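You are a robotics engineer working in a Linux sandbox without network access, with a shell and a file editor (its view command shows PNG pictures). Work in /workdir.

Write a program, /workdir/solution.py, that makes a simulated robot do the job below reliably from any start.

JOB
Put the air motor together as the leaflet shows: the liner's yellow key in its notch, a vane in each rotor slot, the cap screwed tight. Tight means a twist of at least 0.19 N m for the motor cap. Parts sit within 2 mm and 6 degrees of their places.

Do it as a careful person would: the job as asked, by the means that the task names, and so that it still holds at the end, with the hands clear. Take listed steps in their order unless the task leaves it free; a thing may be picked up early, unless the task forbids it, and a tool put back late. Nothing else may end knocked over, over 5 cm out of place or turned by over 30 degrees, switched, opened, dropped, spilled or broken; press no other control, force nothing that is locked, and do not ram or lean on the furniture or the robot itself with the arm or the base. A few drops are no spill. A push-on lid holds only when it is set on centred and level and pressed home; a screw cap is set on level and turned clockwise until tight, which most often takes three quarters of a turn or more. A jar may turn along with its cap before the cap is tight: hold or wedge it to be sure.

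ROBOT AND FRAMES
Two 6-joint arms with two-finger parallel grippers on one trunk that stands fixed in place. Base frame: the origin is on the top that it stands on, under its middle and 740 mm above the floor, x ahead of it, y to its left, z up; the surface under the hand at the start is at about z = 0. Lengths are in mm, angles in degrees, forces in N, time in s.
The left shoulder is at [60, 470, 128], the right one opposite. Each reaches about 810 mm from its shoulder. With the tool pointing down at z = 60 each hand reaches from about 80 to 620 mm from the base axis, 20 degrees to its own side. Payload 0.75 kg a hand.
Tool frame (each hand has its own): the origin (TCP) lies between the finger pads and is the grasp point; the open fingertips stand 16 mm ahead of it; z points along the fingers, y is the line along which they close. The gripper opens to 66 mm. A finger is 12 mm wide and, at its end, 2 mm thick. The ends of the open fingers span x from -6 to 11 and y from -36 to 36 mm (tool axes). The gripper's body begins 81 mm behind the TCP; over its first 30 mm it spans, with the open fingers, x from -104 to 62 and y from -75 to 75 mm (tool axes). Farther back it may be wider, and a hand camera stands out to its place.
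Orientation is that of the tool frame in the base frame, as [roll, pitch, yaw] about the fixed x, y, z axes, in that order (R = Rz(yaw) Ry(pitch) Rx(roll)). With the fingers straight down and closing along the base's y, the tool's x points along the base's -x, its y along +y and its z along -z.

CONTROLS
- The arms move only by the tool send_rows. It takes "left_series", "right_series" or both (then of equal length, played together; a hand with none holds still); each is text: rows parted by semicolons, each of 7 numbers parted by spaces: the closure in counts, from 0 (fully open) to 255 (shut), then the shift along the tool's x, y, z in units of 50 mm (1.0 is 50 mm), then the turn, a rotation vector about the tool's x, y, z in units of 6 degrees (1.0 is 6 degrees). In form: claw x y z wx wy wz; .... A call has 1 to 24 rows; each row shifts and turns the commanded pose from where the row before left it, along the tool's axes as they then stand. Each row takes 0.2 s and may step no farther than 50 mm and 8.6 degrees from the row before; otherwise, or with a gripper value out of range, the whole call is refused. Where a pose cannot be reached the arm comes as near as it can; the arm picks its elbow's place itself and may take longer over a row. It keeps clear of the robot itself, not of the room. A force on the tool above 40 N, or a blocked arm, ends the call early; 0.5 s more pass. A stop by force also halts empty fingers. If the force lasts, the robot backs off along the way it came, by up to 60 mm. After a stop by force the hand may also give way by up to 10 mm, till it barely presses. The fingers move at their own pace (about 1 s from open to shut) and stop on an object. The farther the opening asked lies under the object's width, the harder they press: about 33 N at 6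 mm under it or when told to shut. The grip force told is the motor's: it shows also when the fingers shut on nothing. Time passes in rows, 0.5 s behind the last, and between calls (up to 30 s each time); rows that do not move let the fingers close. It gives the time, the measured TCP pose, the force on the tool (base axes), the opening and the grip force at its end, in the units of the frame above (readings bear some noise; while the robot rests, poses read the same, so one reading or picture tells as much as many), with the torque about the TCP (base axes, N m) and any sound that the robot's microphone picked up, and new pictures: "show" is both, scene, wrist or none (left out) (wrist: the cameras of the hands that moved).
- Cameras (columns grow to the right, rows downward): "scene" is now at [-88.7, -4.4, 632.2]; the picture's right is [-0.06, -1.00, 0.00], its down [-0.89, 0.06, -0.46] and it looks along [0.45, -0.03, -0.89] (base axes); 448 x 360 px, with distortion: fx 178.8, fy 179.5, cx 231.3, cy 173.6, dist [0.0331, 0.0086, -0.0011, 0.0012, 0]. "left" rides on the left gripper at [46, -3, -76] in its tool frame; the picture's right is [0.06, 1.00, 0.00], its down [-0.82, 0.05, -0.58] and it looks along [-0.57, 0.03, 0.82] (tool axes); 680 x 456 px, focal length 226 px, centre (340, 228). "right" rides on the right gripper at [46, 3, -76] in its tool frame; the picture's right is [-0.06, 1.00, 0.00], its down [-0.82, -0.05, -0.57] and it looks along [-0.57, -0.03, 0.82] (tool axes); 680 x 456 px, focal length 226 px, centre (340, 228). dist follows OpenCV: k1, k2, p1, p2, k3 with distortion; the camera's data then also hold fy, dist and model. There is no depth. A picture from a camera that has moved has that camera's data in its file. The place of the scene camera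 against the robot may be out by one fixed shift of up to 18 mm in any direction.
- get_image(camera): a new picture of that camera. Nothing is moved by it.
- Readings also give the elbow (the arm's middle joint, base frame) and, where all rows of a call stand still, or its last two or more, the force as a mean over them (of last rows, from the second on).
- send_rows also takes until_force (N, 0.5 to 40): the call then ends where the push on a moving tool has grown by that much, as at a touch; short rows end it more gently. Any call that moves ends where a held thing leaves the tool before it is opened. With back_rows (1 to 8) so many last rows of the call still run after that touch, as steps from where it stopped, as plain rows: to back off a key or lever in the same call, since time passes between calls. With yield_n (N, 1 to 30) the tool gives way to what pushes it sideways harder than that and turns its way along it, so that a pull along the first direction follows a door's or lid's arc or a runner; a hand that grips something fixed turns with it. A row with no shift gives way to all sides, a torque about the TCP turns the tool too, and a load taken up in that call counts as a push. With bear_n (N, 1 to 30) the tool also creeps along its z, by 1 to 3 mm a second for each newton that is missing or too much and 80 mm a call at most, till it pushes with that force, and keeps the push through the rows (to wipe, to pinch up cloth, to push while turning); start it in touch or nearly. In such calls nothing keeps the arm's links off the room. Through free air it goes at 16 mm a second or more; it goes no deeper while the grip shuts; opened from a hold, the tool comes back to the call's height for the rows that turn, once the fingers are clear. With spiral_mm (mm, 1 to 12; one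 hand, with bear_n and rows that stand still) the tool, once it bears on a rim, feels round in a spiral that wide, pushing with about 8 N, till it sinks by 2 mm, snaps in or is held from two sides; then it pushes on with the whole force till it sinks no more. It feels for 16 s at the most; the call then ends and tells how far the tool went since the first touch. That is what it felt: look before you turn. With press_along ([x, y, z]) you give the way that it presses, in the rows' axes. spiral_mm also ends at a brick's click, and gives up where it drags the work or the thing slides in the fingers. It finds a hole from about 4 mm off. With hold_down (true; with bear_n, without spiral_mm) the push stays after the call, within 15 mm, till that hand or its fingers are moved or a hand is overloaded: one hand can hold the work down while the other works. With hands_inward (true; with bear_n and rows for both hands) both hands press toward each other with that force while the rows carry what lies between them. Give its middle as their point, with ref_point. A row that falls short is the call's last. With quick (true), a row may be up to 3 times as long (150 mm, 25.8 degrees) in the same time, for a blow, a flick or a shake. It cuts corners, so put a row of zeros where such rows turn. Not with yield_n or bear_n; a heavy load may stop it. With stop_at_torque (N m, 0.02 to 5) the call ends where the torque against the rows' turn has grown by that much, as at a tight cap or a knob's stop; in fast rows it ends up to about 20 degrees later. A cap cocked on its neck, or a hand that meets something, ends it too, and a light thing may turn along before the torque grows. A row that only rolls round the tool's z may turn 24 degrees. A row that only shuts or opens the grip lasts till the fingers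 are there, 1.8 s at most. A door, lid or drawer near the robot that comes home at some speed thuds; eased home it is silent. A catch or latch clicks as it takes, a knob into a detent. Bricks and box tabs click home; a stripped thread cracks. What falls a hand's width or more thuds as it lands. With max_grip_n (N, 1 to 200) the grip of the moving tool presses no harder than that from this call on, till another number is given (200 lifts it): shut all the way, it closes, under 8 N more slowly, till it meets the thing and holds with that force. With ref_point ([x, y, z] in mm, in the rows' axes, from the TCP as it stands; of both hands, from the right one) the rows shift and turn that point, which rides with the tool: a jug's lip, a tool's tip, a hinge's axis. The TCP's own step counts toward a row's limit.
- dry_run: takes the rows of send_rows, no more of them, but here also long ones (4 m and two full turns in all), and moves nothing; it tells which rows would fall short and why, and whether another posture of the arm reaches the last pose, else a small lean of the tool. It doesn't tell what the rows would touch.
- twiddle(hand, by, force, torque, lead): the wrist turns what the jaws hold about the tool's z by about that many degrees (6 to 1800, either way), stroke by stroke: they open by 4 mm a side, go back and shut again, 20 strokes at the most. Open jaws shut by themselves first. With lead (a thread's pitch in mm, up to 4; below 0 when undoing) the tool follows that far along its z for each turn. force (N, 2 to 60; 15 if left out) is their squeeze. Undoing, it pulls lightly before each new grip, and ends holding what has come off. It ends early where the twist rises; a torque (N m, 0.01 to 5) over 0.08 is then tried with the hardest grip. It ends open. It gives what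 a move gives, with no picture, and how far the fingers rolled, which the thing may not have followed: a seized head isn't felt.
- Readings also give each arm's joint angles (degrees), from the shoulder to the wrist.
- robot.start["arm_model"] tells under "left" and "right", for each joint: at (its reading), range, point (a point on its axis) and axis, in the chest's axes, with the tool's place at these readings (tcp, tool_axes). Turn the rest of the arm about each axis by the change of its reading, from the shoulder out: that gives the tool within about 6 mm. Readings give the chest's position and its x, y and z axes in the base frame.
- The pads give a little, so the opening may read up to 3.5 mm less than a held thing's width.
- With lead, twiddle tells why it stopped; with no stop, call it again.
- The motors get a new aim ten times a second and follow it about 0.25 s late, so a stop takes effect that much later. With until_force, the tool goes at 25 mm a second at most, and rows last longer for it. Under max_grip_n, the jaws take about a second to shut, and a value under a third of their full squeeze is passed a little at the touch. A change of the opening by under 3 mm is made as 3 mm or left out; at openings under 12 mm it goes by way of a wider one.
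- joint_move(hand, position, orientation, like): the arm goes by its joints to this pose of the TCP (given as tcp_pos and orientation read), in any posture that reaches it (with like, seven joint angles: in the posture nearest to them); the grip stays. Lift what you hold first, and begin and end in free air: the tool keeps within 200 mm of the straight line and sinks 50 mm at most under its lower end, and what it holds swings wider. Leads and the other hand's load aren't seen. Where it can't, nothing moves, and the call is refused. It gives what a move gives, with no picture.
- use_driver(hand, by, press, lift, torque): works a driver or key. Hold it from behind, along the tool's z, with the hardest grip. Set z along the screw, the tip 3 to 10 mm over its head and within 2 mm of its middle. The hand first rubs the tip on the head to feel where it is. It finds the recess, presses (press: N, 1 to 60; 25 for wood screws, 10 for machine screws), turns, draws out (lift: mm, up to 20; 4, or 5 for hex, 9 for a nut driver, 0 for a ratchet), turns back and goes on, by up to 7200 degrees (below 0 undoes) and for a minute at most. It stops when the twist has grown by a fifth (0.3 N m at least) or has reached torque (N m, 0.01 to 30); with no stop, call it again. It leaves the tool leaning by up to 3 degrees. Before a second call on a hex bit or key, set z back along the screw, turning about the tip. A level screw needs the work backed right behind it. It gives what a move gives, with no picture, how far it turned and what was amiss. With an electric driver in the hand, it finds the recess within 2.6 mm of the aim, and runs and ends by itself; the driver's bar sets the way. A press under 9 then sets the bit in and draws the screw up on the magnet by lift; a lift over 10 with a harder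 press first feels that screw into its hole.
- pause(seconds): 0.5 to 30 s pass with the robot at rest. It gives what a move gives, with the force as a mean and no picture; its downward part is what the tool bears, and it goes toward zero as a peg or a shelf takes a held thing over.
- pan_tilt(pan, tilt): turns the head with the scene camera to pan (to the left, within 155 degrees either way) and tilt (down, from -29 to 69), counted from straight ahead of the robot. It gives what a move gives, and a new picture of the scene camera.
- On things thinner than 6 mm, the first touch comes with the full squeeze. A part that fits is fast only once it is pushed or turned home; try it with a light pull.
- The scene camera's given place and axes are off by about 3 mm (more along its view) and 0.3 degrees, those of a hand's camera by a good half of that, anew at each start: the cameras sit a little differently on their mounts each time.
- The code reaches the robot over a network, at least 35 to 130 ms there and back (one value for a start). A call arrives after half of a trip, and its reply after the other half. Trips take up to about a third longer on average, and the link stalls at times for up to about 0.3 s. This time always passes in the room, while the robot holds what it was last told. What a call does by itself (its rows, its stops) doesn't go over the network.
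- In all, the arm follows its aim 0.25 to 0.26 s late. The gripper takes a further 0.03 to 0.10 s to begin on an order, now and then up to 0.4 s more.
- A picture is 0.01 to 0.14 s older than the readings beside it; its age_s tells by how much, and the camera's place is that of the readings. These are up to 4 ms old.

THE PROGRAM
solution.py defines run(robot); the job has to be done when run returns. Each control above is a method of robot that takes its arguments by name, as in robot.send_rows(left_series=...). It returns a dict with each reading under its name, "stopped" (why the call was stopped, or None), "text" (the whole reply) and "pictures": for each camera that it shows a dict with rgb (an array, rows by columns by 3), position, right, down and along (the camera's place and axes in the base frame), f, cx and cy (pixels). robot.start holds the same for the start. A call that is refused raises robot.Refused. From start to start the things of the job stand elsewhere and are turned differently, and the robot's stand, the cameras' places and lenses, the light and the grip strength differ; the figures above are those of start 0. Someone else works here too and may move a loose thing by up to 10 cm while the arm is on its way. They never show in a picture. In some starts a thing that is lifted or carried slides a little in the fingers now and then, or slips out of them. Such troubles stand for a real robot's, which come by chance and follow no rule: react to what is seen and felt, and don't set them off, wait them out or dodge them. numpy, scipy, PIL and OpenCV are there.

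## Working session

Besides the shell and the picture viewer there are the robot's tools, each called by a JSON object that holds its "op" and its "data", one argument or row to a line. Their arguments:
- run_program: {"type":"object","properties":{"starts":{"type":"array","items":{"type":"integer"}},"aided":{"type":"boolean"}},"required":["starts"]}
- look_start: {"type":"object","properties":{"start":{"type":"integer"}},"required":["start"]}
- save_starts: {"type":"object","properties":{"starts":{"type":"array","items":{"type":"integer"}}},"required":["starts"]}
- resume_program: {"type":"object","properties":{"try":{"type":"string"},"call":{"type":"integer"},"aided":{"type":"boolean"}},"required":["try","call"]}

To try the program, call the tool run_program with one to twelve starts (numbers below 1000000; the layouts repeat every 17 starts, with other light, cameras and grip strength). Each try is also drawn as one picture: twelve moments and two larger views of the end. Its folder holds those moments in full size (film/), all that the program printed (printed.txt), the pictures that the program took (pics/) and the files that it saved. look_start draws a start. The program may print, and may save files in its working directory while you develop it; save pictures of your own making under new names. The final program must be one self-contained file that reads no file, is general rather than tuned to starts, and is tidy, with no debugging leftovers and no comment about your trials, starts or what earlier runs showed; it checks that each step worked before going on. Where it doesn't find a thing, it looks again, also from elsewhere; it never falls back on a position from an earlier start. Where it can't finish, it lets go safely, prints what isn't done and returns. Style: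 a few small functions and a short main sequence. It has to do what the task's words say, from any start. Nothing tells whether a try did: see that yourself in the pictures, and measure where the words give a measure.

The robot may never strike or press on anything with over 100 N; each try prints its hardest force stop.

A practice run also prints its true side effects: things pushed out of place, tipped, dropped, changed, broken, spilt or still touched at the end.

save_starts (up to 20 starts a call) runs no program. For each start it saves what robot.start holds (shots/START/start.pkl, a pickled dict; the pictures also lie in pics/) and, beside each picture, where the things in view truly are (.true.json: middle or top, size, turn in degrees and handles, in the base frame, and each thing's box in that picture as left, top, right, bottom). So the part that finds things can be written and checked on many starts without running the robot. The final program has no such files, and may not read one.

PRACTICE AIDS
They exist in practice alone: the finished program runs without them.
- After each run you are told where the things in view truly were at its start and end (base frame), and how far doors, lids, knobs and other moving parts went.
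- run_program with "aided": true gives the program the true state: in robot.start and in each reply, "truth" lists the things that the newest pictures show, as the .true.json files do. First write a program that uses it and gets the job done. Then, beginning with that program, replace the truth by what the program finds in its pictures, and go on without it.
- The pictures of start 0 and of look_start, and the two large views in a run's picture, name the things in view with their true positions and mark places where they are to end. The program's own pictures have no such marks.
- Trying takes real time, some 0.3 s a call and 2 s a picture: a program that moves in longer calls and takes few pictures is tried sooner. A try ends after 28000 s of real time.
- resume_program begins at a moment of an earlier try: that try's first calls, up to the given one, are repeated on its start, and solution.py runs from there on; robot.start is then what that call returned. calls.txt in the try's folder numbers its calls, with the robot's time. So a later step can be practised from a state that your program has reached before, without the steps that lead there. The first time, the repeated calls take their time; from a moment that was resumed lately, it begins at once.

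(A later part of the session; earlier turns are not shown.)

View /workdir/runs/018_start3/film.png

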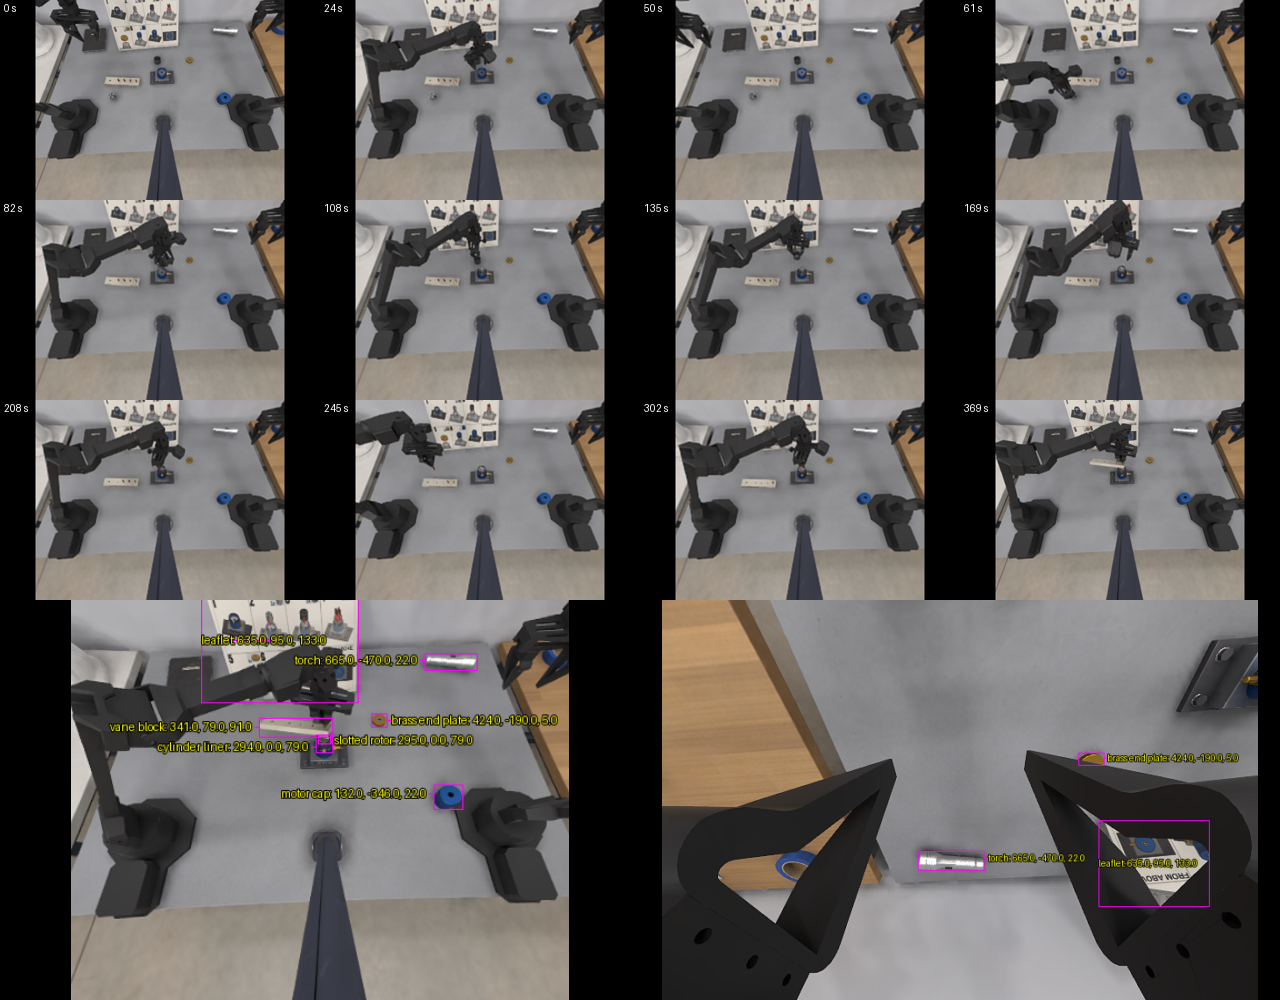

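```bash
cd /workdir && ls && wc -l src/*.py dev/*.py && cat src/00_head.py src/10_arm.py
```

```text
ba.py
ba2.py
ba_in.pkl
ba_out.pkl
crop.py
dev
edges.py
em.py
hdim.pkl
hdim.py
he.py
hs.py
lib0.py
lib1.py
mont.py
pd2.py
pdim.py
pics
plot.py
runs
shots
solution.py
src
start0
sysid.py
tile.py
tri.py
view
   75 src/00_head.py
  151 src/10_arm.py
  194 src/20_see.py
  101 src/30_shapes.py
   64 src/40_calib.py
  108 src/50_plan.py
   30 dev/fing.py
   25 dev/fit1.py
   50 dev/hmodel.py
   16 dev/kin.py
   72 dev/pmodel.py
    4 dev/q.py
   25 dev/show.py
   26 dev/t1.py
   45 dev/t2.py
   31 dev/t3.py
   23 dev/t4.py
   91 dev/t5.py
   27 dev/util.py
   17 dev/z.py
 1175 total
"""Puts the air motor together: rotor, liner, four vanes, end plate, cap.

Lengths are in mm and angles in radians. Poses are 4 x 4 matrices in the work frame: the base
frame, tied to the bolted housing, against which each arm and its camera are calibrated first.
"""
from collections import namedtuple

import cv2
import numpy as np
from scipy.optimize import least_squares, nnls
from scipy.spatial.transform import Rotation

DEG = np.pi / 180
inv, norm = np.linalg.inv, np.linalg.norm


class Trouble(Exception):
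    """A step did not work out."""


# ------------------------------------------------------------------ poses

def turn(axis, angle):
    """The pose, or stack of poses, turned about the x (0), y (1) or z (2) axis."""
    angle = np.asarray(angle, float)
    pose = np.tile(np.eye(4), angle.shape + (1, 1))
    i, j = (axis + 1) % 3, (axis + 2) % 3
    pose[..., i, i] = pose[..., j, j] = np.cos(angle)
    pose[..., j, i], pose[..., i, j] = np.sin(angle), -np.sin(angle)
    return pose


def shift(x=0.0, y=0.0, z=0.0):
    place = np.stack(np.broadcast_arrays(x, y, z), -1)
    pose = np.tile(np.eye(4), place.shape[:-1] + (1, 1))
    pose[..., :3, 3] = place
    return pose


def carry(pose, points):
    """Points given in a pose's frame, in the frame around it."""
    return points @ np.swapaxes(pose[..., :3, :3], -1, -2) + pose[..., None, :3, 3]


def nudged(pose, step):
    """The pose shifted by step[:3] and turned about its origin by step[3:], in outer axes."""
    new = pose.copy()
    new[:3, :3] = cv2.Rodrigues(np.array(step[3:], float))[0] @ pose[:3, :3]
    new[:3, 3] += step[:3]
    return new


def gap(goal, pose):
    """The step that nudges the pose onto the goal."""
    twist = Rotation.from_matrix(goal[:3, :3] @ pose[:3, :3].T).as_rotvec()
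    return np.r_[goal[:3, 3] - pose[:3, 3], twist]


def wrapped(angle, period=2 * np.pi):
    return (angle + period / 2) % period - period / 2


def heading(pose):
    return np.arctan2(pose[..., 1, 0], pose[..., 0, 0])


def tilt(pose):
    return np.arccos(np.clip(pose[..., 2, 2], -1, 1))


def downward(yaw, lean=0.0):
    """Fingers down, the camera behind them as seen along yaw, the fingers leaning forward."""
    return turn(2, yaw) @ turn(1, np.pi - np.asarray(lean))


# ------------------------------------------------------------------ arms

ELBOW, FOREARM, HAND = (59.55, 0.0, 300.0), 300.0, 199.8
LOWEST = np.array([-150, -95, 22, -110, 14, -168]) * DEG
HIGHEST = np.array([150, 66, 165, 110, 122, 168]) * DEG
OPEN = 66.1


class Arm:
    """One arm: its kinematics, its calibration and its moves."""

    def __init__(self, robot, side):
        self.robot, self.side, self.reading = robot, side, robot.start
        self.sign = 1 if side == "left" else -1
        self.shoulder = np.add(robot.start["chest position"], robot.start["arm_model"][side]["point"][1])
        self.bias = np.zeros(12)  # joint offsets, shift of the base, turn of the camera
        self.white = np.median(robot.start["pictures"][side]["rgb"][:150], (0, 1))
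        self.mount = self.find_mount(robot.start["pictures"][side])
        self.sightings = []
        self.claw = 0
        self.aim = self.joints()

    def find_mount(self, picture):
        """The camera's pose on the tool, corrected by where it sees the fingertips."""
        given = inv(self.read_pose()) @ camera_pose(picture)
        fingers = Shape("fingers", lambda eye: finger_edges(self.width()), [], [])
        seen = fit(fingers, np.eye(4), [View(picture, given, self.white)], doubt(2, 2), reaches=(8, 8, 6, 4, 3, 2, 2))
        return inv(seen.pose) @ given

    def links(self, q):
        """The poses of elbow, wrist and tool for one set of joint angles or a stack of them."""
        q = np.moveaxis(q, -1, 0)
        elbow = shift(*self.shoulder) @ turn(2, q[0]) @ turn(1, q[1]) @ shift(*ELBOW) @ turn(1, q[2])
        wrist = elbow @ shift(z=FOREARM) @ turn(2, q[3]) @ turn(1, q[4])
        return elbow, wrist, wrist @ turn(2, q[5]) @ shift(z=HAND)

    def angles(self, pose):
        """The joint angles that read as this pose; NaN out of reach."""
        x, y, z = np.moveaxis(pose[..., :3, 3] - HAND * pose[..., :3, 2] - self.shoulder, -1, 0)
        upper, bend = norm(ELBOW), np.arctan2(ELBOW[0], ELBOW[2])
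        with np.errstate(invalid="ignore"):
            fold = np.arccos((x * x + y * y + z * z - upper ** 2 - FOREARM ** 2) / (2 * upper * FOREARM))
        rise = np.arctan2(np.hypot(x, y), z) - np.arctan2(FOREARM * np.sin(fold), upper + FOREARM * np.cos(fold))
        swing = np.arctan2(y, x)
        rest = turn(1, -rise - fold) @ turn(2, -swing) @ pose
        return np.stack([swing, rise - bend, fold + bend, np.arctan2(rest[..., 1, 2], rest[..., 0, 2]),
                         tilt(rest), np.arctan2(rest[..., 2, 1], -rest[..., 2, 0])], -1)

    def read_pose(self):
        pose = shift(*self.reading[self.side + "_tcp_pos"])
        pose[:3, :3] = Rotation.from_euler("xyz", self.reading[self.side + "_orientation"], True).as_matrix()
        return pose

    def joints(self):
        return self.angles(self.read_pose())

    def width(self):
        return self.reading[self.side + "_gripper_width"]

    def tool(self, q=None, bias=None):
        """Where the tool truly is."""
        q = self.joints() if q is None else q
        bias = self.bias if bias is None else bias
        return shift(*bias[6:9]) @ self.links(q + bias[:6])[2]

    def camera(self, q=None, bias=None):
        bias = self.bias if bias is None else bias
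        return self.tool(q, bias) @ nudged(np.eye(4), np.r_[0, 0, 0, bias[9:]]) @ self.mount

    def solve(self, pose):
        """The joint angles that truly put the tool at this pose."""
        return self.angles(shift(*-self.bias[6:9]) @ pose) - self.bias[:6]

    def swing(self, q):
        """Goes to these joint angles, all joints together."""
        pose = self.links(q)[2]
        like = np.insert(q * [-self.sign, 1, 1, -self.sign, 1, -self.sign], 2, 0) / DEG
        self.reading = self.robot.joint_move(
            hand=self.side, position=pose[:3, 3].tolist(), like=like.tolist(),
            orientation=Rotation.from_matrix(pose[:3, :3]).as_euler("xyz", True).tolist())
        self.aim = q
        self.check_stop()

    def play(self, aims, **options):
        """Sends one row for each set of joint angles."""
        poses = self.links(np.array([self.aim, *aims]))[2]
        steps = [gap(step, np.eye(4)) for step in inv(poses[:-1]) @ poses[1:]]
        rows = [" ".join(f"{v:.5f}" for v in (self.claw, *step[:3] / 50, *step[3:] / (6 * DEG))) for step in steps]
        self.reading = self.robot.send_rows(**{self.side + "_series": ";".join(rows)}, **options)
        self.aim = aims[-1]
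        self.check_stop()

    def check_stop(self):
        if self.reading["stopped"]:
            self.aim = self.joints()
            raise Trouble(f"the {self.side} arm was stopped: {self.reading['stopped']}")

    def grip(self, width):
        self.claw = round(255 * np.clip(1 - width / OPEN, 0, 1))
        self.play([self.aim])

    def slide(self, move, pace=15.0):
        """Moves the tool's aim by this vector, in rows of this length."""
        rows = int(np.clip(np.ceil(norm(move) / pace), 1, 24))
        way = np.outer(np.arange(1, rows + 1) / rows, move)
        aims = self.solve(shift(*way.T) @ self.tool(self.aim))
        if not np.isfinite(aims).all():
            raise Trouble(f"the {self.side} arm can't reach that far")
        self.play(aims)

    def cone(self, pose):
        """How the tool shifts as base, shoulder and elbow each turn on by a degree."""
        wrists = self.links(self.solve(pose) + np.eye(4, 6, -1) * DEG)[1][:, :3, 3]
        return (wrists[1:] - wrists[0]).T

    def backed(self, pose, degrees):
        return shift(*-self.cone(pose) @ degrees) @ pose

    def ease(self, goal, point, pace=4.5):
        """Lowers a point of the tool onto its goal and gives what is left. No big joint turns back
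        on the way, so that their play stays out."""
        weight = np.array([1, 1, 0.3])
        for _ in range(12):
            left = (goal - self.tool())[:3] @ point
            trace('   ease', left, 'lag', (self.aim - self.joints()) / DEG)
            if left[2] > -1.2:
                break
            cone = self.cone(goal)
            self.slide(cone @ nnls(cone * weight[:, None], left * weight * min(0.65, pace / -left[2]))[0])
        return left

    def look(self):
        """A picture from the hand, with the fingers left out."""
        self.play([self.aim], show="wrist")
        view = View(self.reading["pictures"][self.side], self.camera(), self.white)
        for side in (1, -1):
            view.cover(carry(self.tool(), finger_outline(self.width(), side)), 3)
        return view


def within_limits(q, margin=0.0):
    return np.all((q > LOWEST + margin) & (q < HIGHEST - margin), -1)


def camera_pose(picture):
    pose = shift(*picture["position"])
    axes = np.column_stack([picture["right"], picture["down"], picture["along"]])
    pose[:3, :3] = Rotation.from_matrix(axes).as_matrix()
    return pose
```

```bash
cd /workdir && cat src/20_see.py src/30_shapes.py
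```

```text
# ------------------------------------------------------------------ seeing

GREY, TINT, RED = 0, 1, 2  # a picture's channels: brightness (the table's is 1), blue - red, red - green
Shape = namedtuple("Shape", "name edges tubes boxes rests width hold top", defaults=[None] * 4)
Fit = namedtuple("Fit", "pose share firmness")


class View:
    """A picture, white-balanced and free of distortion, with the pose of its camera."""

    def __init__(self, picture, pose, white):
        self.pose, self.eye = pose, pose[:3, 3]
        self.focus = np.array([picture["f"], picture.get("fy", picture["f"])])
        self.centre = np.array([picture["cx"], picture["cy"]]) - 0.5
        rgb = picture["rgb"].astype(np.float32) / np.float32(white)
        if "dist" in picture:
            lens = np.vstack([np.column_stack([np.diag(self.focus), self.centre]), [0, 0, 1]])
            rgb = cv2.undistort(rgb, lens, np.array(picture["dist"], float))
        red, green, blue = np.moveaxis(rgb, -1, 0)
        self.image = cv2.GaussianBlur(np.dstack([rgb.mean(2), blue - red, red - green]), (0, 0), 0.6)
        self.free = np.pad(np.ones(np.subtract(rgb.shape[:2], 8), np.uint8), 4)

    def project(self, points):
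        seen = (points - self.eye) @ self.pose[:3, :3]
        return seen[..., :2] / np.maximum(seen[..., 2:], 1) * self.focus + self.centre

    def cover(self, outline, margin):
        """Leaves out the part of the picture inside this outline in space."""
        corners = np.int32(np.clip(self.project(outline), -5000, 5000))
        cv2.fillPoly(self.free, [corners], 0)
        cv2.polylines(self.free, [corners], True, 0, 2 * margin + 1)

    def pixels(self, spots):
        """Rows and columns of the pixels at these spots, kept inside the picture."""
        whole = np.clip(np.rint(spots), 0, np.array(self.free.shape[::-1]) - 1).astype(int)
        return whole[..., 1], whole[..., 0]

    def normals(self, points, tangents):
        """Where edge points show, and the direction across the edge there."""
        spots = self.project(points)
        along = self.project(points + 0.1 * tangents) - spots
        along /= norm(along, axis=-1, keepdims=True) + 1e-9
        return spots, np.stack([-along[..., 1], along[..., 0]], -1)

    def seek(self, spots, normals, kinds, reach):
        """How far along each normal the picture's edge lies, and how strong it is."""
        steps = np.arange(-reach - 1, reach + 1.01, 0.5)
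        line = spots[:, None] + steps[:, None] * normals[:, None]
        beside = normals[:, None, ::-1] * [1, -1]
        profile = sum(cv2.remap(self.image, np.float32(line + k * beside), None, cv2.INTER_CUBIC) for k in (-1, 0, 1))
        each = np.arange(len(spots))
        profile = profile[each, :, kinds[:, 0].astype(int)] / 3
        slope, steps = profile[:, 2:] - profile[:, :-2], steps[2:-2]
        slope = np.where(kinds[:, 1:] == 0, np.abs(slope), slope * kinds[:, 1:])
        before, at, after = slope[:, :-2], slope[:, 1:-1], slope[:, 2:]
        peaks = np.maximum(at, 0) * (at >= before) * (at >= after)
        best = each, np.argmax(peaks * np.exp(-0.5 * (steps / reach) ** 2), 1)
        fine = 0.25 * (before - after)[best] / np.minimum((before - 2 * at + after)[best], -1e-6)
        return steps[best[1]] + np.clip(fine, -0.5, 0.5), peaks[best]

    def slopes(self, blur):
        """The direction of the picture's slope where it has an edge, fading to zero where it has none."""
        image = cv2.GaussianBlur(self.image, (0, 0), blur)
        slope = np.stack([cv2.Sobel(image, -1, 1, 0), cv2.Sobel(image, -1, 0, 1)], -1) * blur / 8
        return slope / np.sqrt((slope ** 2).sum(-1, keepdims=True) + 0.03 ** 2) * self.free[..., None, None]


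def edge(points, tangents, kind):
    """Rows of point, tangent and kind. The kind is a channel and the sign of its step on crossing
    the edge to the right of the tangent, as seen by the camera; 0 stands for either sign."""
    return np.column_stack([points, np.broadcast_to(tangents, points.shape), np.tile(kind, (len(points), 1))])


def moved(rows, pose):
    return np.column_stack([carry(pose, rows[:, :3]), rows[:, 3:6] @ pose[:3, :3].T, rows[:, 6:]])


def line(a, b, kind, count=12):
    a, b = np.array(a, float), np.array(b, float)
    return edge(np.linspace(a, b, count + 2)[1:-1], (b - a) / norm(b - a), kind)


def outline(corners, kind, count=12):
    return np.vstack([line(a, b, kind, count) for a, b in zip(corners, np.roll(corners, -1, 0))])


def rectangle(x, y, z, kind, count=16):
    return outline([(x, y, z), (-x, y, z), (-x, -y, z), (x, -y, z)], kind, count)


def ring(eye, radius, z, kind, half=0, x=0.0):
    """A circle, or its half near to (1) or far from (-1) the eye. Its kind counts outward."""
    angle = np.linspace(0, 2 * np.pi, int(16 + 2 * radius), endpoint=False)
    out = np.column_stack([np.cos(angle), np.sin(angle), 0 * angle])
    points = out * radius + [x, 0, z]
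    rows = edge(points, np.cross([0, 0, np.sign(eye[2] - z)], out), kind)
    return rows[half * ((eye - points) * out).sum(1) >= 0]


def flanks(eye, radius, bottom, top, kind):
    """The two sides of a cylinder's silhouette. Their kind counts outward."""
    spread = np.arccos(min(1, radius / np.hypot(*eye[:2])))
    (x, y), (u, v) = [radius * np.array([np.cos(a), np.sin(a)]) for a in np.arctan2(eye[1], eye[0]) + [spread, -spread]]
    count = int(spread * (top - bottom) / 3)
    return np.vstack([line((x, y, bottom), (x, y, top), kind, count), line((u, v, top), (u, v, bottom), kind, count)])


def cuboid(eye, xs, ys, zs, kind, pace=1.5):
    """The silhouette of a box. Its kind counts outward."""
    corners = np.stack(np.meshgrid(xs, ys, zs), -1).reshape(-1, 3)
    rays = corners - eye
    outermost = (np.cross(rays[:, None], rays) @ rays.T).max(2) + np.eye(8) < 1e-4
    return np.vstack([line(a, b, kind, int(norm(b - a) / pace)) for a, b in corners[np.argwhere(outermost)]])


def inside(shape, points, margin):
    """Which points, given in the shape's frame, lie in it or within the margin of it."""
    x, y, z = np.moveaxis(points, -1, 0)
    hit = np.zeros(x.shape, bool)
    for bore, radius, bottom, top in shape.tubes:
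        distance = np.hypot(x, y)
        hit |= (distance > bore - margin) & (distance < radius + margin) & (z > bottom - margin) & (z < top + margin)
    for length, width, bottom, top in shape.boxes:
        hit |= (np.abs(x) < length + margin) & (np.abs(y) < width + margin) & (z > bottom - margin) & (z < top + margin)
    return hit


def visible_edges(shape, pose, view, others):
    """The shape's edges, in its frame, that neither it nor the other things hide."""
    rows = shape.edges(carry(inv(pose), view.eye[None])[0])
    points = carry(pose, rows[:, :3])
    rays = view.eye - points
    rays = points[:, None] + (rays / norm(rays, axis=1, keepdims=True))[:, None] * np.arange(1.5, 110, 1.5)[:, None]
    hidden = inside(shape, carry(inv(pose), rays), -0.3)
    for other, place in others:
        hidden[:, 1:] |= inside(other, carry(inv(place), rays[:, 1:]), 0.3)
    return rows[~hidden.any(1)]


def search(shape, guesses, shifts, view, blur, others=()):
    """How well the shape's edges show at each guess (rows) under each shift (columns), up to 1."""
    slopes, scores = view.slopes(blur), []
    for guess in guesses:
        rows = visible_edges(shape, guess, view, others)
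        points = carry(guess, rows[:, :3])
        normals = view.normals(points, rows[:, 3:6] @ guess[:3, :3].T)[1]
        at = view.pixels(view.project(points + shifts[:, None]))
        slope = slopes[(*at, rows[:, 6].astype(int))]
        across = (slope * normals).sum(-1)
        match = np.where(rows[:, 7] == 0, 2 * across ** 2 - (slope ** 2).sum(-1), across * rows[:, 7])
        scores.append(match.sum(1) / (0.7 * view.free[at].sum(1) + 0.3 * len(rows) + 1))
    return np.array(scores)


def doubt(across, height=0.0, tip=0.0, yaw=0.0):
    """Steps by which a pose may be off, in mm and degrees."""
    return np.diag([across, across, height, tip * DEG, tip * DEG, yaw * DEG])


def grid(reach, step, heights=(0,)):
    line = np.arange(-round(reach / step), round(reach / step) + 1) * step
    return np.stack(np.meshgrid(line, line, heights), -1).reshape(-1, 3)


def best_match(shape, guesses, shifts, view, blur, others=()):
    scores = search(shape, guesses, shifts, view, blur, others)
    guess, step = np.unravel_index(scores.argmax(), scores.shape)
    return scores.max(), shift(*shifts[step]) @ guesses[guess]


def fit(shape, pose, views, doubt, others=(), reaches=(4, 3, 2, 1.5, 1.5), expected=None):
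    """Draws a pose onto the edges in the pictures. The rows of doubt are the steps by which the
    expected pose may be off. Gives the pose, the share of its edges found, and how firmly."""
    expected = pose if expected is None else expected
    prior = inv(doubt.T @ doubt + np.diag([1e-3] * 3 + [1e-7] * 3))
    for reach in reaches:
        firmness, pull, found = np.zeros((6, 6)), prior @ gap(expected, pose), [[False] * 3]
        for view in views:
            rows = visible_edges(shape, pose, view, others)
            rows = rows[view.free[view.pixels(view.project(carry(pose, rows[:, :3])))] > 0]
            if not len(rows):
                continue
            spots, normals = view.normals(carry(pose, rows[:, :3]), rows[:, 3:6] @ pose[:3, :3].T)
            offset, strength = view.seek(spots, normals, rows[:, 6:], reach)
            moved = [view.project(carry(nudged(pose, step), rows[:, :3])) - spots for step in np.eye(6) * 1e-4]
            slope = (np.array(moved) * normals).sum(-1) / 1e-4
            weight = strength ** 2 / (strength ** 2 + 0.04 ** 2) / (1 + (3 * offset / reach) ** 2)
            firmness += (slope * weight) @ slope.T
            pull += slope @ (weight * offset)
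            found.append((strength > 0.025) & (np.abs(offset) < 0.9))
        pose = nudged(pose, np.linalg.solve(firmness + prior, pull))
    return Fit(pose, np.concatenate(found).mean(), firmness)


# ------------------------------------------------------------------ the things

BLUE, WARM, BROWN, DARK, EITHER = (TINT, -1), (TINT, 1), (RED, -1), (GREY, 1), (GREY, 0)  # inside an edge
NOT_BLUE = WARM
ECCENTRIC = 1.6  # the liner's bore lies off its middle, away from the key
QUARTERS = turn(2, np.arange(4) * 90 * DEG)
FLOOR, RIM, ROTOR_TOP, LINER_TOP = 62.1, 75.0, 95.6, 96.1  # heights in the housing


def housing_edges(eye):
    body = np.vstack([ring(eye, 29.1, 33.5, BLUE), flanks(eye, 29, 32, 62, BLUE), ring(eye, 29.3, 61.7, BLUE, -1),
                      ring(eye, 26.05, RIM, BLUE, -1), ring(eye, 23.75, RIM, NOT_BLUE, 1),
                      ring(eye, 22.7, FLOOR, NOT_BLUE, -1), ring(eye, 5.05, 61.7, DARK)])
    at_notch = (body[:, 0] < -15) & (np.abs(body[:, 1]) < 7) & (body[:, 2] > 60)
    return np.vstack([rectangle(44.7, 74.5, 9.2, EITHER), moved(rectangle(36.9, 41.1, 32.5, EITHER), shift(-0.5)),
                      body[~at_notch]])


def slot_edges(eye):
    """The dark slot along x: its lips down the rotor's side, and its bevelled mouth at the end in view."""
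    up = np.sign(eye[2] - 26.5)
    rows = []
    for side in (1, -1):
        if eye[0] > 17 + 0.15 * abs(eye[1]):
            rows.append(line(*[(16.95, side * 1.7, 41.5), (16.95, side * 1.7, 11.5)][::-side], DARK, 14))
        height = up * (eye[2] - 26.5) - 16.5
        shows = height > 1.7 * (side * eye[1] - 2.7)
        for half, z, kind in [(1.7, 15, DARK), (2.7, 16.7, EITHER)] if shows else [(2.7, 16.7, DARK)]:
            ends = [(x, side * half, 26.5 + up * z) for x in (7, 17)]
            rows.append(line(*ends[::-int(side * up)], kind, 6))
    return np.vstack(rows)


def rotor_edges(eye):
    rims = np.vstack([ring(eye, 17, 43.2, EITHER), ring(eye, 17, 9.8, EITHER)])
    slots = [moved(slot_edges(eye @ quarter[:3, :3]), quarter) for quarter in QUARTERS]
    return np.vstack([rims[np.abs(rims[:, :2]).min(1) > 3], flanks(eye, 17, 10, 43, EITHER), *slots,
                      flanks(eye, 3.95, 43, 52, EITHER), flanks(eye, 3.95, 1, 10, EITHER),
                      ring(eye, 2.9, 53, EITHER), ring(eye, 2.9, 0, EITHER)])


def liner_edges(eye):
    body = np.vstack([ring(eye, 23.1, 33.3, DARK, -1), ring(eye, 22.8, 0, DARK, 1), flanks(eye, 22.8, 0, 34, DARK),
                      ring(eye, 19.75, 32.3, DARK, -1, ECCENTRIC), ring(eye, 19.7, 34, EITHER, 1, ECCENTRIC)])
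    at_key = (body[:, 0] < -20) & (np.abs(body[:, 1]) < 5) & (body[:, 2] < 13)
    return np.vstack([body[~at_key], cuboid(eye, (-25.8, -22.7), (-3.5, 3.5), (0.9, 13), WARM, 0.7)])


def plate_edges(eye):
    return np.vstack([ring(eye, 22.7, 9.6, WARM, -1), ring(eye, 22.4, 0, WARM, 1), flanks(eye, 22.65, 0, 10, WARM),
                      ring(eye, 11.1, 10.1, BLUE)])


def cap_edges(eye):
    return np.vstack([ring(eye, 29.15, 43, BLUE, -1), ring(eye, 29.35, 0.7, BLUE, 1), flanks(eye, 29.35, 0, 43, BLUE),
                      ring(eye, 7.95, 43.4, EITHER)])


def vane_edges(eye):
    return cuboid(eye, (-4.85, 4.85), (-1.4, 1.4), (0, 33), BROWN, 0.7)


def block_edges(eye):
    return rectangle(25, 105, 15, (GREY, -1), 30)


def finger_edges(width):
    rows = []
    for side in (1, -1):
        far, near = np.array([-1.6, side * width / 2, 15.5]), np.array([8.3, side * width / 2, 15.5])
        for a, b in ((far + [-16.3, side * 4.5, -45], far), (far, near),
                     (near + [0, side * 1.9, 0], near + [4.8, side * 12.6, -24])):
            rows.append(line(*(a, b)[::-side], DARK))
    return np.vstack(rows)


def finger_outline(width, side):
    corners = [(8.6, 0, 16), (-1.3, 0, 16), (-24, 5, -50), (-20, 4, -75), (10, 300, -75), (18, 300, -35), (14, 12, -12)]
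    return (np.array(corners) + [0, width / 2, 0]) * [1, side, 1]


def spins(step, span=360):
    return turn(2, np.arange(0, span, step) * DEG)


def toppled(angle, height, span):
    """The ways in which the rotor may lie, or lean on its stub and rim."""
    return (shift(z=height) @ spins(15, span)[:, None] @ turn(1, angle * DEG) @ spins(15, 90) @ shift(z=-26.5)).reshape(-1, 4, 4)


MAST = Shape("mast", None, [(-1, 78, 0, 20), (-1, 35, 0, 700)], [])
HOUSING = Shape("housing", housing_edges, [(-1, 29, 0, FLOOR), (23.7, 26, FLOOR, RIM)], [(45, 75, 0, 9), (37, 41, 0, 32)])
BLOCK = Shape("vane block", block_edges, [], [(25, 105, 0, 15)], spins(4, 180))
ROTOR = Shape("rotor", rotor_edges, [(-1, 17, 11.3, 41.7), (-1, 4, 0, 53)], [],
              np.vstack([spins(10, 90), toppled(35.5, 23.4, 360), toppled(90, 17, 180)]), 34, 31, 43)
LINER = Shape("liner", liner_edges, [(20.5, 22.8, 0, 34)], [], spins(10), 45.6, 21, 34)
VANE = Shape("vane", vane_edges, [], [(5, 1.5, 0, 33)], None, 3, 24, 33)
PLATE = Shape("end plate", plate_edges, [(5, 22.7, 0, 10)], [], spins(360), 45.4, 3, 10)
CAP = Shape("cap", cap_edges, [(7.8, 29.3, 0, 43)], [], spins(360), 58.6, 28, 43)
```

```bash
cd /workdir && cat src/40_calib.py src/50_plan.py dev/t5.py
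```

```text
# ------------------------------------------------------------------ calibration

BIAS_DOUBT = np.r_[np.array([0.6, 0.5, 0.4, 3, 3, 3]) * DEG, [0.5] * 3, [0.2 * DEG] * 3]
SIGHTS = (0, 20, 130), (50, 25, 90), (-50, 25, 90), (80, 10, 70), (0, 0, 70), (-80, 10, 70)  # turn, lean, distance


def park(arm):
    arm.swing(arm.solve(shift(300, 420 * arm.sign, 270) @ downward(0)))


def scene_view(robot):
    picture = robot.get_image(camera="scene")["pictures"]["scene"]
    return View(picture, camera_pose(picture), np.median(picture["rgb"][100:200, 140:300], (0, 1)))


def adjust(arms, housing):
    """Sets the arms' biases, and gives the housing's pose, that best explain all sightings of it."""
    def errors(values):
        pose, parts = nudged(housing, [*values[:2], 0, 0, 0, values[2]]), [values[:3] / [30, 30, 0.1]]
        for arm, bias in zip(arms, values[3:].reshape(2, -1)):
            parts += [weight @ gap(arm.camera(q, bias) @ seen, pose) for q, seen, weight in arm.sightings]
            parts.append(bias / BIAS_DOUBT)
        return np.concatenate(parts)

    values = least_squares(errors, np.r_[0, 0, 0, arms[0].bias, arms[1].bias], x_scale="jac").x
    arms[0].bias, arms[1].bias = values[3:].reshape(2, -1)
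    return nudged(housing, [*values[:2], 0, 0, 0, values[2]])


def sight_housing(arm, housing, yaw, lean, distance):
    """Looks at the housing from one side and notes where the camera saw it."""
    bearing = np.arctan2(*(housing[:2, 3] - arm.shoulder[:2])[::-1])
    stretch = turn(2, bearing) @ turn(1, -np.arange(0, 45, 5) * DEG)
    q = arm.solve(shift(*housing[:2, 3], 60) @ stretch @ downward(yaw * DEG, lean * DEG) @ shift(z=-distance))
    if not within_limits(q).any():
        return
    arm.swing(q[within_limits(q)][0])
    view = arm.look()
    yaws, reach = ((0,), 24) if arm.sightings else ((-12, -6, 0, 6, 12), 48)
    guesses = housing @ turn(2, np.array(yaws) * DEG)
    pose = best_match(HOUSING, guesses, grid(reach, 3, (-20, -10, 0, 10, 20)), view, 2.5)[1]
    seen = fit(HOUSING, pose, [view], doubt(10, 10, 4, 6), reaches=(8, 8, 6, 4, 3, 2, 1.5, 1.5))
    if seen.share > 0.6:
        spread = inv(seen.firmness) + doubt(0.1, 0.1, 0.05, 0.05) ** 2
        arm.sightings.append((arm.joints(), inv(view.pose) @ seen.pose, np.linalg.cholesky(inv(spread)).T))


def calibrate(robot, arms):
    """Finds the housing, and learns from it how far each arm's readings are off."""
    for arm in arms:
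        park(arm)
    guesses = [shift(x, y) @ turn(2, yaw * DEG) for x in (150, 250, 350, 450) for y in (-200, -100, 0, 100, 200)
               for yaw in (-20, 0, 20)]
    housing = best_match(HOUSING, guesses, grid(50, 4), scene_view(robot), 1.0)[1]
    for arm in arms:
        for sight in SIGHTS:
            sight_housing(arm, housing, *sight)
            housing = adjust(arms, housing)
        park(arm)
        if len(arm.sightings) < 3:
            raise Trouble("the housing was not found")
    return housing


# ------------------------------------------------------------------ planning

PAD = shift(3.5, 0, 15)  # where the fingertips touch, in the tool's frame
RUN_UP, NEAR = (1.2, 4.3, 4.6), (0.35, 1.2, 2.2)  # degrees that base, shoulder and elbow still have to go
Plan = namedtuple("Plan", "effort arm pose grip seats")


class Thing:
    def __init__(self, shape, pose):
        self.shape, self.pose = shape, pose

    def __iter__(self):
        return iter((self.shape, self.pose))


def hand_points(width):
    """Points on the fingers and points on the gripper's body."""
    back = np.array([0, 7, 15, 25, 40, 60])
    fingers = [np.column_stack([x, side * y, 16 - back]) for side in (1, -1)
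               for x in (-1.5 - 0.36 * back, 3.5 + 0 * back, 8.5 + 0.2 * back)
               for y in (width / 2 + 0.1 * back, width / 2 + 2 + 0.445 * back)]
    face = np.stack(np.meshgrid(np.linspace(-104, 62, 8), np.linspace(-75, 75, 7), -81), -1).reshape(-1, 3)
    return np.vstack(fingers), np.vstack([face, face[::3] - [0, 0, 35]])


def collides(bench, points, margin, without):
    hit = points[..., 2] < bench.clutter(points) + margin - 3
    for thing in bench.things:
        if thing not in without:
            hit |= inside(thing.shape, carry(inv(thing.pose), points), margin)
    return hit.any(-1)


def crowding(bench, arm, q, width, without):
    """A cost for each posture: zero with room to spare, infinite where the arm would hit something."""
    elbow, wrist, tool = arm.links(q + arm.bias[:6])
    fingers, body = (carry(tool, points) for points in hand_points(width))
    limb = np.concatenate([np.linspace(a[:, :3, 3], b[:, :3, 3], 5, axis=1) for a, b in
                           ((elbow, wrist), (wrist, tool @ shift(z=-130)))], 1)
    cost = np.zeros(len(q))
    for room, price in ((0, np.inf), (3, 3), (8, 1)):
        hit = collides(bench, body, 8 + 2 * room, without) | collides(bench, limb, 45 + 2 * room, without)
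        cost[hit | collides(bench, fingers + [0, 0, room], 1.5 + room, without)] += price
    return cost


def effort(bench, arm, poses, width, without):
    """What it costs to bring the tool down to each of these poses."""
    flat = poses.reshape(-1, 4, 4)
    q, raised = arm.solve(flat), arm.solve(shift(z=60) @ flat)
    able = within_limits(q, 4 * DEG) & within_limits(raised) & (flat[:, 2, 2] < -0.5) & (np.abs(flat[:, 2, 1]) < 0.15)
    cost = np.full(len(flat), np.inf)
    lean, stretch = np.arccos(-flat[able, 2, 2].clip(-1, 1)), np.maximum(62 * DEG - q[able, 2], 0)
    cost[able] = (lean / (25 * DEG)) ** 2 + (stretch / (15 * DEG)) ** 2 + (q[able, 5] / (200 * DEG)) ** 2
    cost[able] += crowding(bench, arm, q[able], width, without)
    return cost.reshape(poses.shape[:-2])


def opening(shape):
    return min(shape.width + 20, OPEN)


def grips(shape, pose):
    """Poses of the tool on a part, closing level where the part is now."""
    uphill = np.arctan2(pose[2, 1], pose[2, 0]) if tilt(pose) > 10 * DEG else 0
    yaws = np.array([0, np.pi]) if shape is VANE else uphill + np.arange(0, 360, 15) * DEG
    leans = np.arange(-50, 56, 5) * DEG
    hold = shape.hold + 5 * np.abs(np.sin(leans)) * (shape is PLATE)
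    return (shift(z=hold) @ downward(yaws[:, None], leans) @ inv(PAD)).reshape(-1, 4, 4)


def plan(bench, thing, seats):
    """The best hand and grip for taking a thing to one of the seats."""
    best = Plan(np.inf, None, None, None, None)
    flipped = [thing.pose @ shift(z=53) @ turn(0, np.pi)] if thing.shape is ROTOR else []
    for arm in bench.arms:
        for pose in [thing.pose, *flipped]:
            options = grips(thing.shape, pose)
            cost = effort(bench, arm, pose @ options, opening(thing.shape), [thing])
            for k in np.argsort(cost)[:120]:
                if cost[k] < best.effort:
                    total = cost[k] + effort(bench, arm, seats @ options[k], thing.shape.width + 10, [thing, *bench.fitted]).min()
                    if total < best.effort:
                        best = Plan(total, arm, pose, options[k], seats)
    return best


def hover(arm, pose):
    """The pose raised above all things on the table, and drawn in as far as the arm needs."""
    inward = np.append(arm.shoulder[:2] - pose[:2, 3], 0)
    moves = np.outer(np.arange(0, 200, 10), inward / norm(inward)) + [0, 0, max(195 - pose[2, 3], 0)]
    poses = shift(*moves.T) @ pose
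    return poses[np.argmax(within_limits(arm.solve(poses)))]


def travel(bench, arm, goal):
    """Up, across and down to a pose."""
    here = arm.tool(arm.aim)
    start, end = hover(arm, here), hover(arm, goal)
    if norm(gap(goal, here) * [1, 1, 0, 100, 100, 100]) > 30:
        arm.slide((start - here)[:3, 3], 20)
        way = np.linspace(arm.aim, arm.solve(end), 12)
        if np.isinf(crowding(bench, arm, way, arm.width(), []).sum()):
            arm.swing(arm.solve(shift(280, 250 * arm.sign, 270) @ downward(-40 * DEG * arm.sign)))
        arm.swing(way[-1])
    arm.swing(arm.solve(goal))


import pickle,time
np.set_printoptions(precision=2,suppress=True,linewidth=200)
U=np.array([1,1,1,57.3,57.3,57.3]);LOG=[]
def trace(*a): print(*a)
class Bench:
    def clutter(self,p): return 0
    def others(self,*w): return [t for t in self.things if t not in w and t.shape is not MAST]
def shot(A,tag,items=()):
    v=A.look();LOG.append([A.side,tag,A.reading,list(items)]);return v
def tr(A,key): return [(t['centre'],t['yaw'],t['tilt']) for t in A.reading.get('truth',[]) if key in t['name']]
def see(B,A,T,reach=15):
    v=shot(A,'see '+T.shape.name);O=B.others(T)
    if T.shape is VANE:
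        K=B.block;sc,P=best_match(BLOCK,K.pose@turn(2,np.array([-2,0,2])*DEG),grid(reach,1.5),v,1.5);f=fit(BLOCK,P,[v],doubt(3,1.5,.3,3),B.others(K))
        D=f.pose@inv(K.pose)
        for t in [K]+[t for t in B.things if t.shape is VANE and t not in B.fitted]: t.pose=D@t.pose
        print('block',f.share,gap(f.pose,P)*U);f=fit(VANE,T.pose,[v],doubt(1,.4,.5,1),O)
    else:
        sc,P=best_match(T.shape,shift(*carry(T.pose,np.array([[0,0,26.5]]))[0,:2])@T.shape.rests,grid(reach,2),v,2.,O) if reach>5 else (1,T.pose)
        f=fit(T.shape,P,[v],doubt(3,1,3 if tilt(P)>.2 else .3,8),O)
    print('see',T.shape.name,round(f.share,2),gap(f.pose,T.pose)*U);T.pose=f.pose;LOG[-1][3].append((T.shape.name,f.pose));return f.share
def come(B,A,gate,point):
    A.slide((A.backed(gate,NEAR)-A.tool(A.aim))[:3,3],14)
    return A.ease(gate,point)
def held_look(B,A,T,held,d=doubt(1.5,1.5,3,3)):
    v=shot(A,'held '+T.shape.name);P=A.tool()@held;f=fit(T.shape,P,[v],d,B.others(T),reaches=(6,4,3,2,1.5,1.5))
    LOG[-1][3].append((T.shape.name,f.pose));new=inv(A.tool())@f.pose
    print('held',round(f.share,2),(gap(f.pose,P)*U),'w',A.width(),tr(A,T.shape.name));T.pose=f.pose;return new
def pick(B,T,seats):
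    for k in range(4):
        t=time.time();p=plan(B,T,seats);A=p.arm;T.pose=p.pose;G=p.pose@p.grip
        print('plan',T.shape.name,p.effort,A.side,'lean',180-tilt(G)/DEG,'q',A.solve(G)/DEG,round(time.time()-t,1))
        rise=T.shape.top-T.shape.hold+6
        A.grip(opening(T.shape));travel(B,A,A.backed(shift(z=rise)@G,RUN_UP));before=T.pose
        if see(B,A,T)<.5: raise Trouble('lost')
        if norm(gap(T.pose,before)*[1,1,1,20,20,20*(T.shape.name in('liner','vane'))])<4: break
    if T.shape is ROTOR and tilt(T.pose)<.2: p=p._replace(grip=turn(2,wrapped(heading(before)-heading(T.pose)))@p.grip)
    G=T.pose@p.grip;come(B,A,shift(z=rise)@G,PAD[:,3])
    if see(B,A,T,0)<.5: raise Trouble('lost')
    A.ease(T.pose@p.grip,PAD[:,3]);held=inv(A.tool())@T.pose
    A.grip(0);print('grip w',A.width(),A.reading[A.side+'_grip_force'],'moved',gap(A.tool()@held,T.pose)*U)
    held=inv(A.tool())@T.pose;held=held_look(B,A,T,held)
    A.slide([0,0,20],5);A.slide([0,0,35],10);held=held_look(B,A,T,held)
    return A,held
def put(B,A,T,held,seats,entry,spare=0):
    c=effort(B,A,seats@inv(held),T.shape.width+10,[T,*B.fitted]);seat=seats[c.argmin()];print('seat',c.min(),'q',A.solve(seat@inv(held))/DEG)
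    gate=lambda:shift(z=entry[0]+1.5)@seat@inv(held)
    travel(B,A,A.backed(gate(),RUN_UP));held=held_look(B,A,T,held);A.swing(A.solve(A.backed(gate(),RUN_UP)))
    come(B,A,gate(),held[:,3]);v=shot(A,'gate')
    f=fit(HOUSING,B.housing.pose,[v],doubt(1,1,.3,.3),[(T.shape,A.tool()@held)]+B.fitted);print('housing',f.share,gap(f.pose,B.housing.pose)*U)
    print('gate',gap(gate()@held,A.tool()@held)*U)
    for e in entry[1:]: A.ease(shift(z=e+1.5)@seat@inv(held),held[:,3])
    z0=(A.tool(A.aim)-A.tool())[2,3]
    for k in range(14):
        e=gap(seat,A.tool()@held)*U;push=z0-(A.tool(A.aim)-A.tool())[2,3];print('   push',e,round(push,1),A.reading[A.side+'_force'])
        if e[2]>-spare-.5 or push>14: break
        A.slide([0,0,-4],2)
    held=held_look(B,A,T,held);print('at',gap(A.tool()@held,seat)*U)
    A.grip(min(T.shape.width+12,OPEN));A.slide([0,0,20],5);A.slide([0,0,30],10);T.pose=seat;B.fitted.append(T)
    v=shot(A,'done');f=fit(T.shape,seat,[v],doubt(1,3,2,5),B.others(T));LOG[-1][3].append((T.shape.name,f.pose));print('done',f.share,gap(f.pose,seat)*U,tr(A,T.shape.name))
    if T.shape is ROTOR: T.pose=seat@turn(2,wrapped(heading(f.pose)-heading(seat)))
    A.slide((hover(A,A.tool(A.aim))-A.tool(A.aim))[:3,3],20);park(A)
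def main(robot,B):
    arms=B.arms=[Arm(robot,s) for s in ('left','right')]
    H=B.H=calibrate(robot,arms);print('H',H[:3,3],heading(H)/DEG)
    r=robot.get_image(camera='scene');TT={t['name']:t for t in r['truth']}
    for A in arms:
        if len([n for n in ('slotted rotor','cylinder liner','brass end plate','motor cap','vane block') if n in TT])<5:
            A.swing(A.solve(shift(270,230*A.sign,290)@downward(0)));A.look();TT.update({t['name']:t for t in A.reading['truth']});park(A)
    P=lambda n,a=0:shift(*TT[n]['centre'][:2])@turn(2,(TT[n]['yaw']+a)*DEG)
    B.housing=Thing(HOUSING,H);B.block=Thing(BLOCK,P('vane block',90));B.fitted=[]
    R,L,E,C=Thing(ROTOR,P('slotted rotor')),Thing(LINER,P('cylinder liner',90)),Thing(PLATE,P('brass end plate')),Thing(CAP,P('motor cap'))
    V=[Thing(VANE,B.block.pose@shift(0,19-36*k,4)) for k in range(4)]
    B.things=[Thing(MAST,np.eye(4)),B.housing,B.block,R,L,E,C,*V]
    rad=np.arctan2(*(H[:2,3]-arms[0].shoulder[:2])[::-1])
    S=shift(*H[:2,3],FLOOR-9.8)@turn(2,rad+45*DEG)@QUARTERS
    put(B,*(lambda a,h:(a,R,h))(*pick(B,R,S)),S,[9.8])
    S=(H@shift(z=FLOOR))[None]
    put(B,*(lambda a,h:(a,L,h))(*pick(B,L,S)),S,[33.5,13])
    for k in range(4):
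        S=R.pose@QUARTERS[k]@shift(12,0,9.8)@spins(180)
        A,h=pick(B,V[k],S)
        put(B,A,V[k],h,S,[33.4],14)
    S=H@shift(z=LINER_TOP)@spins(15)
    put(B,*(lambda a,h:(a,E,h))(*pick(B,E,S)),S,[9.2])
    S=H@shift(z=66)@spins(15)
    put(B,*(lambda a,h:(a,C,h))(*pick(B,C,S)),S,[40,9])
def run(robot):
    B=Bench()
    try: main(robot,B)
    finally: pickle.dump((robot.start,LOG,B.H,[(A.bias,A.mount) for A in B.arms]),open('log.pkl','wb'))
```

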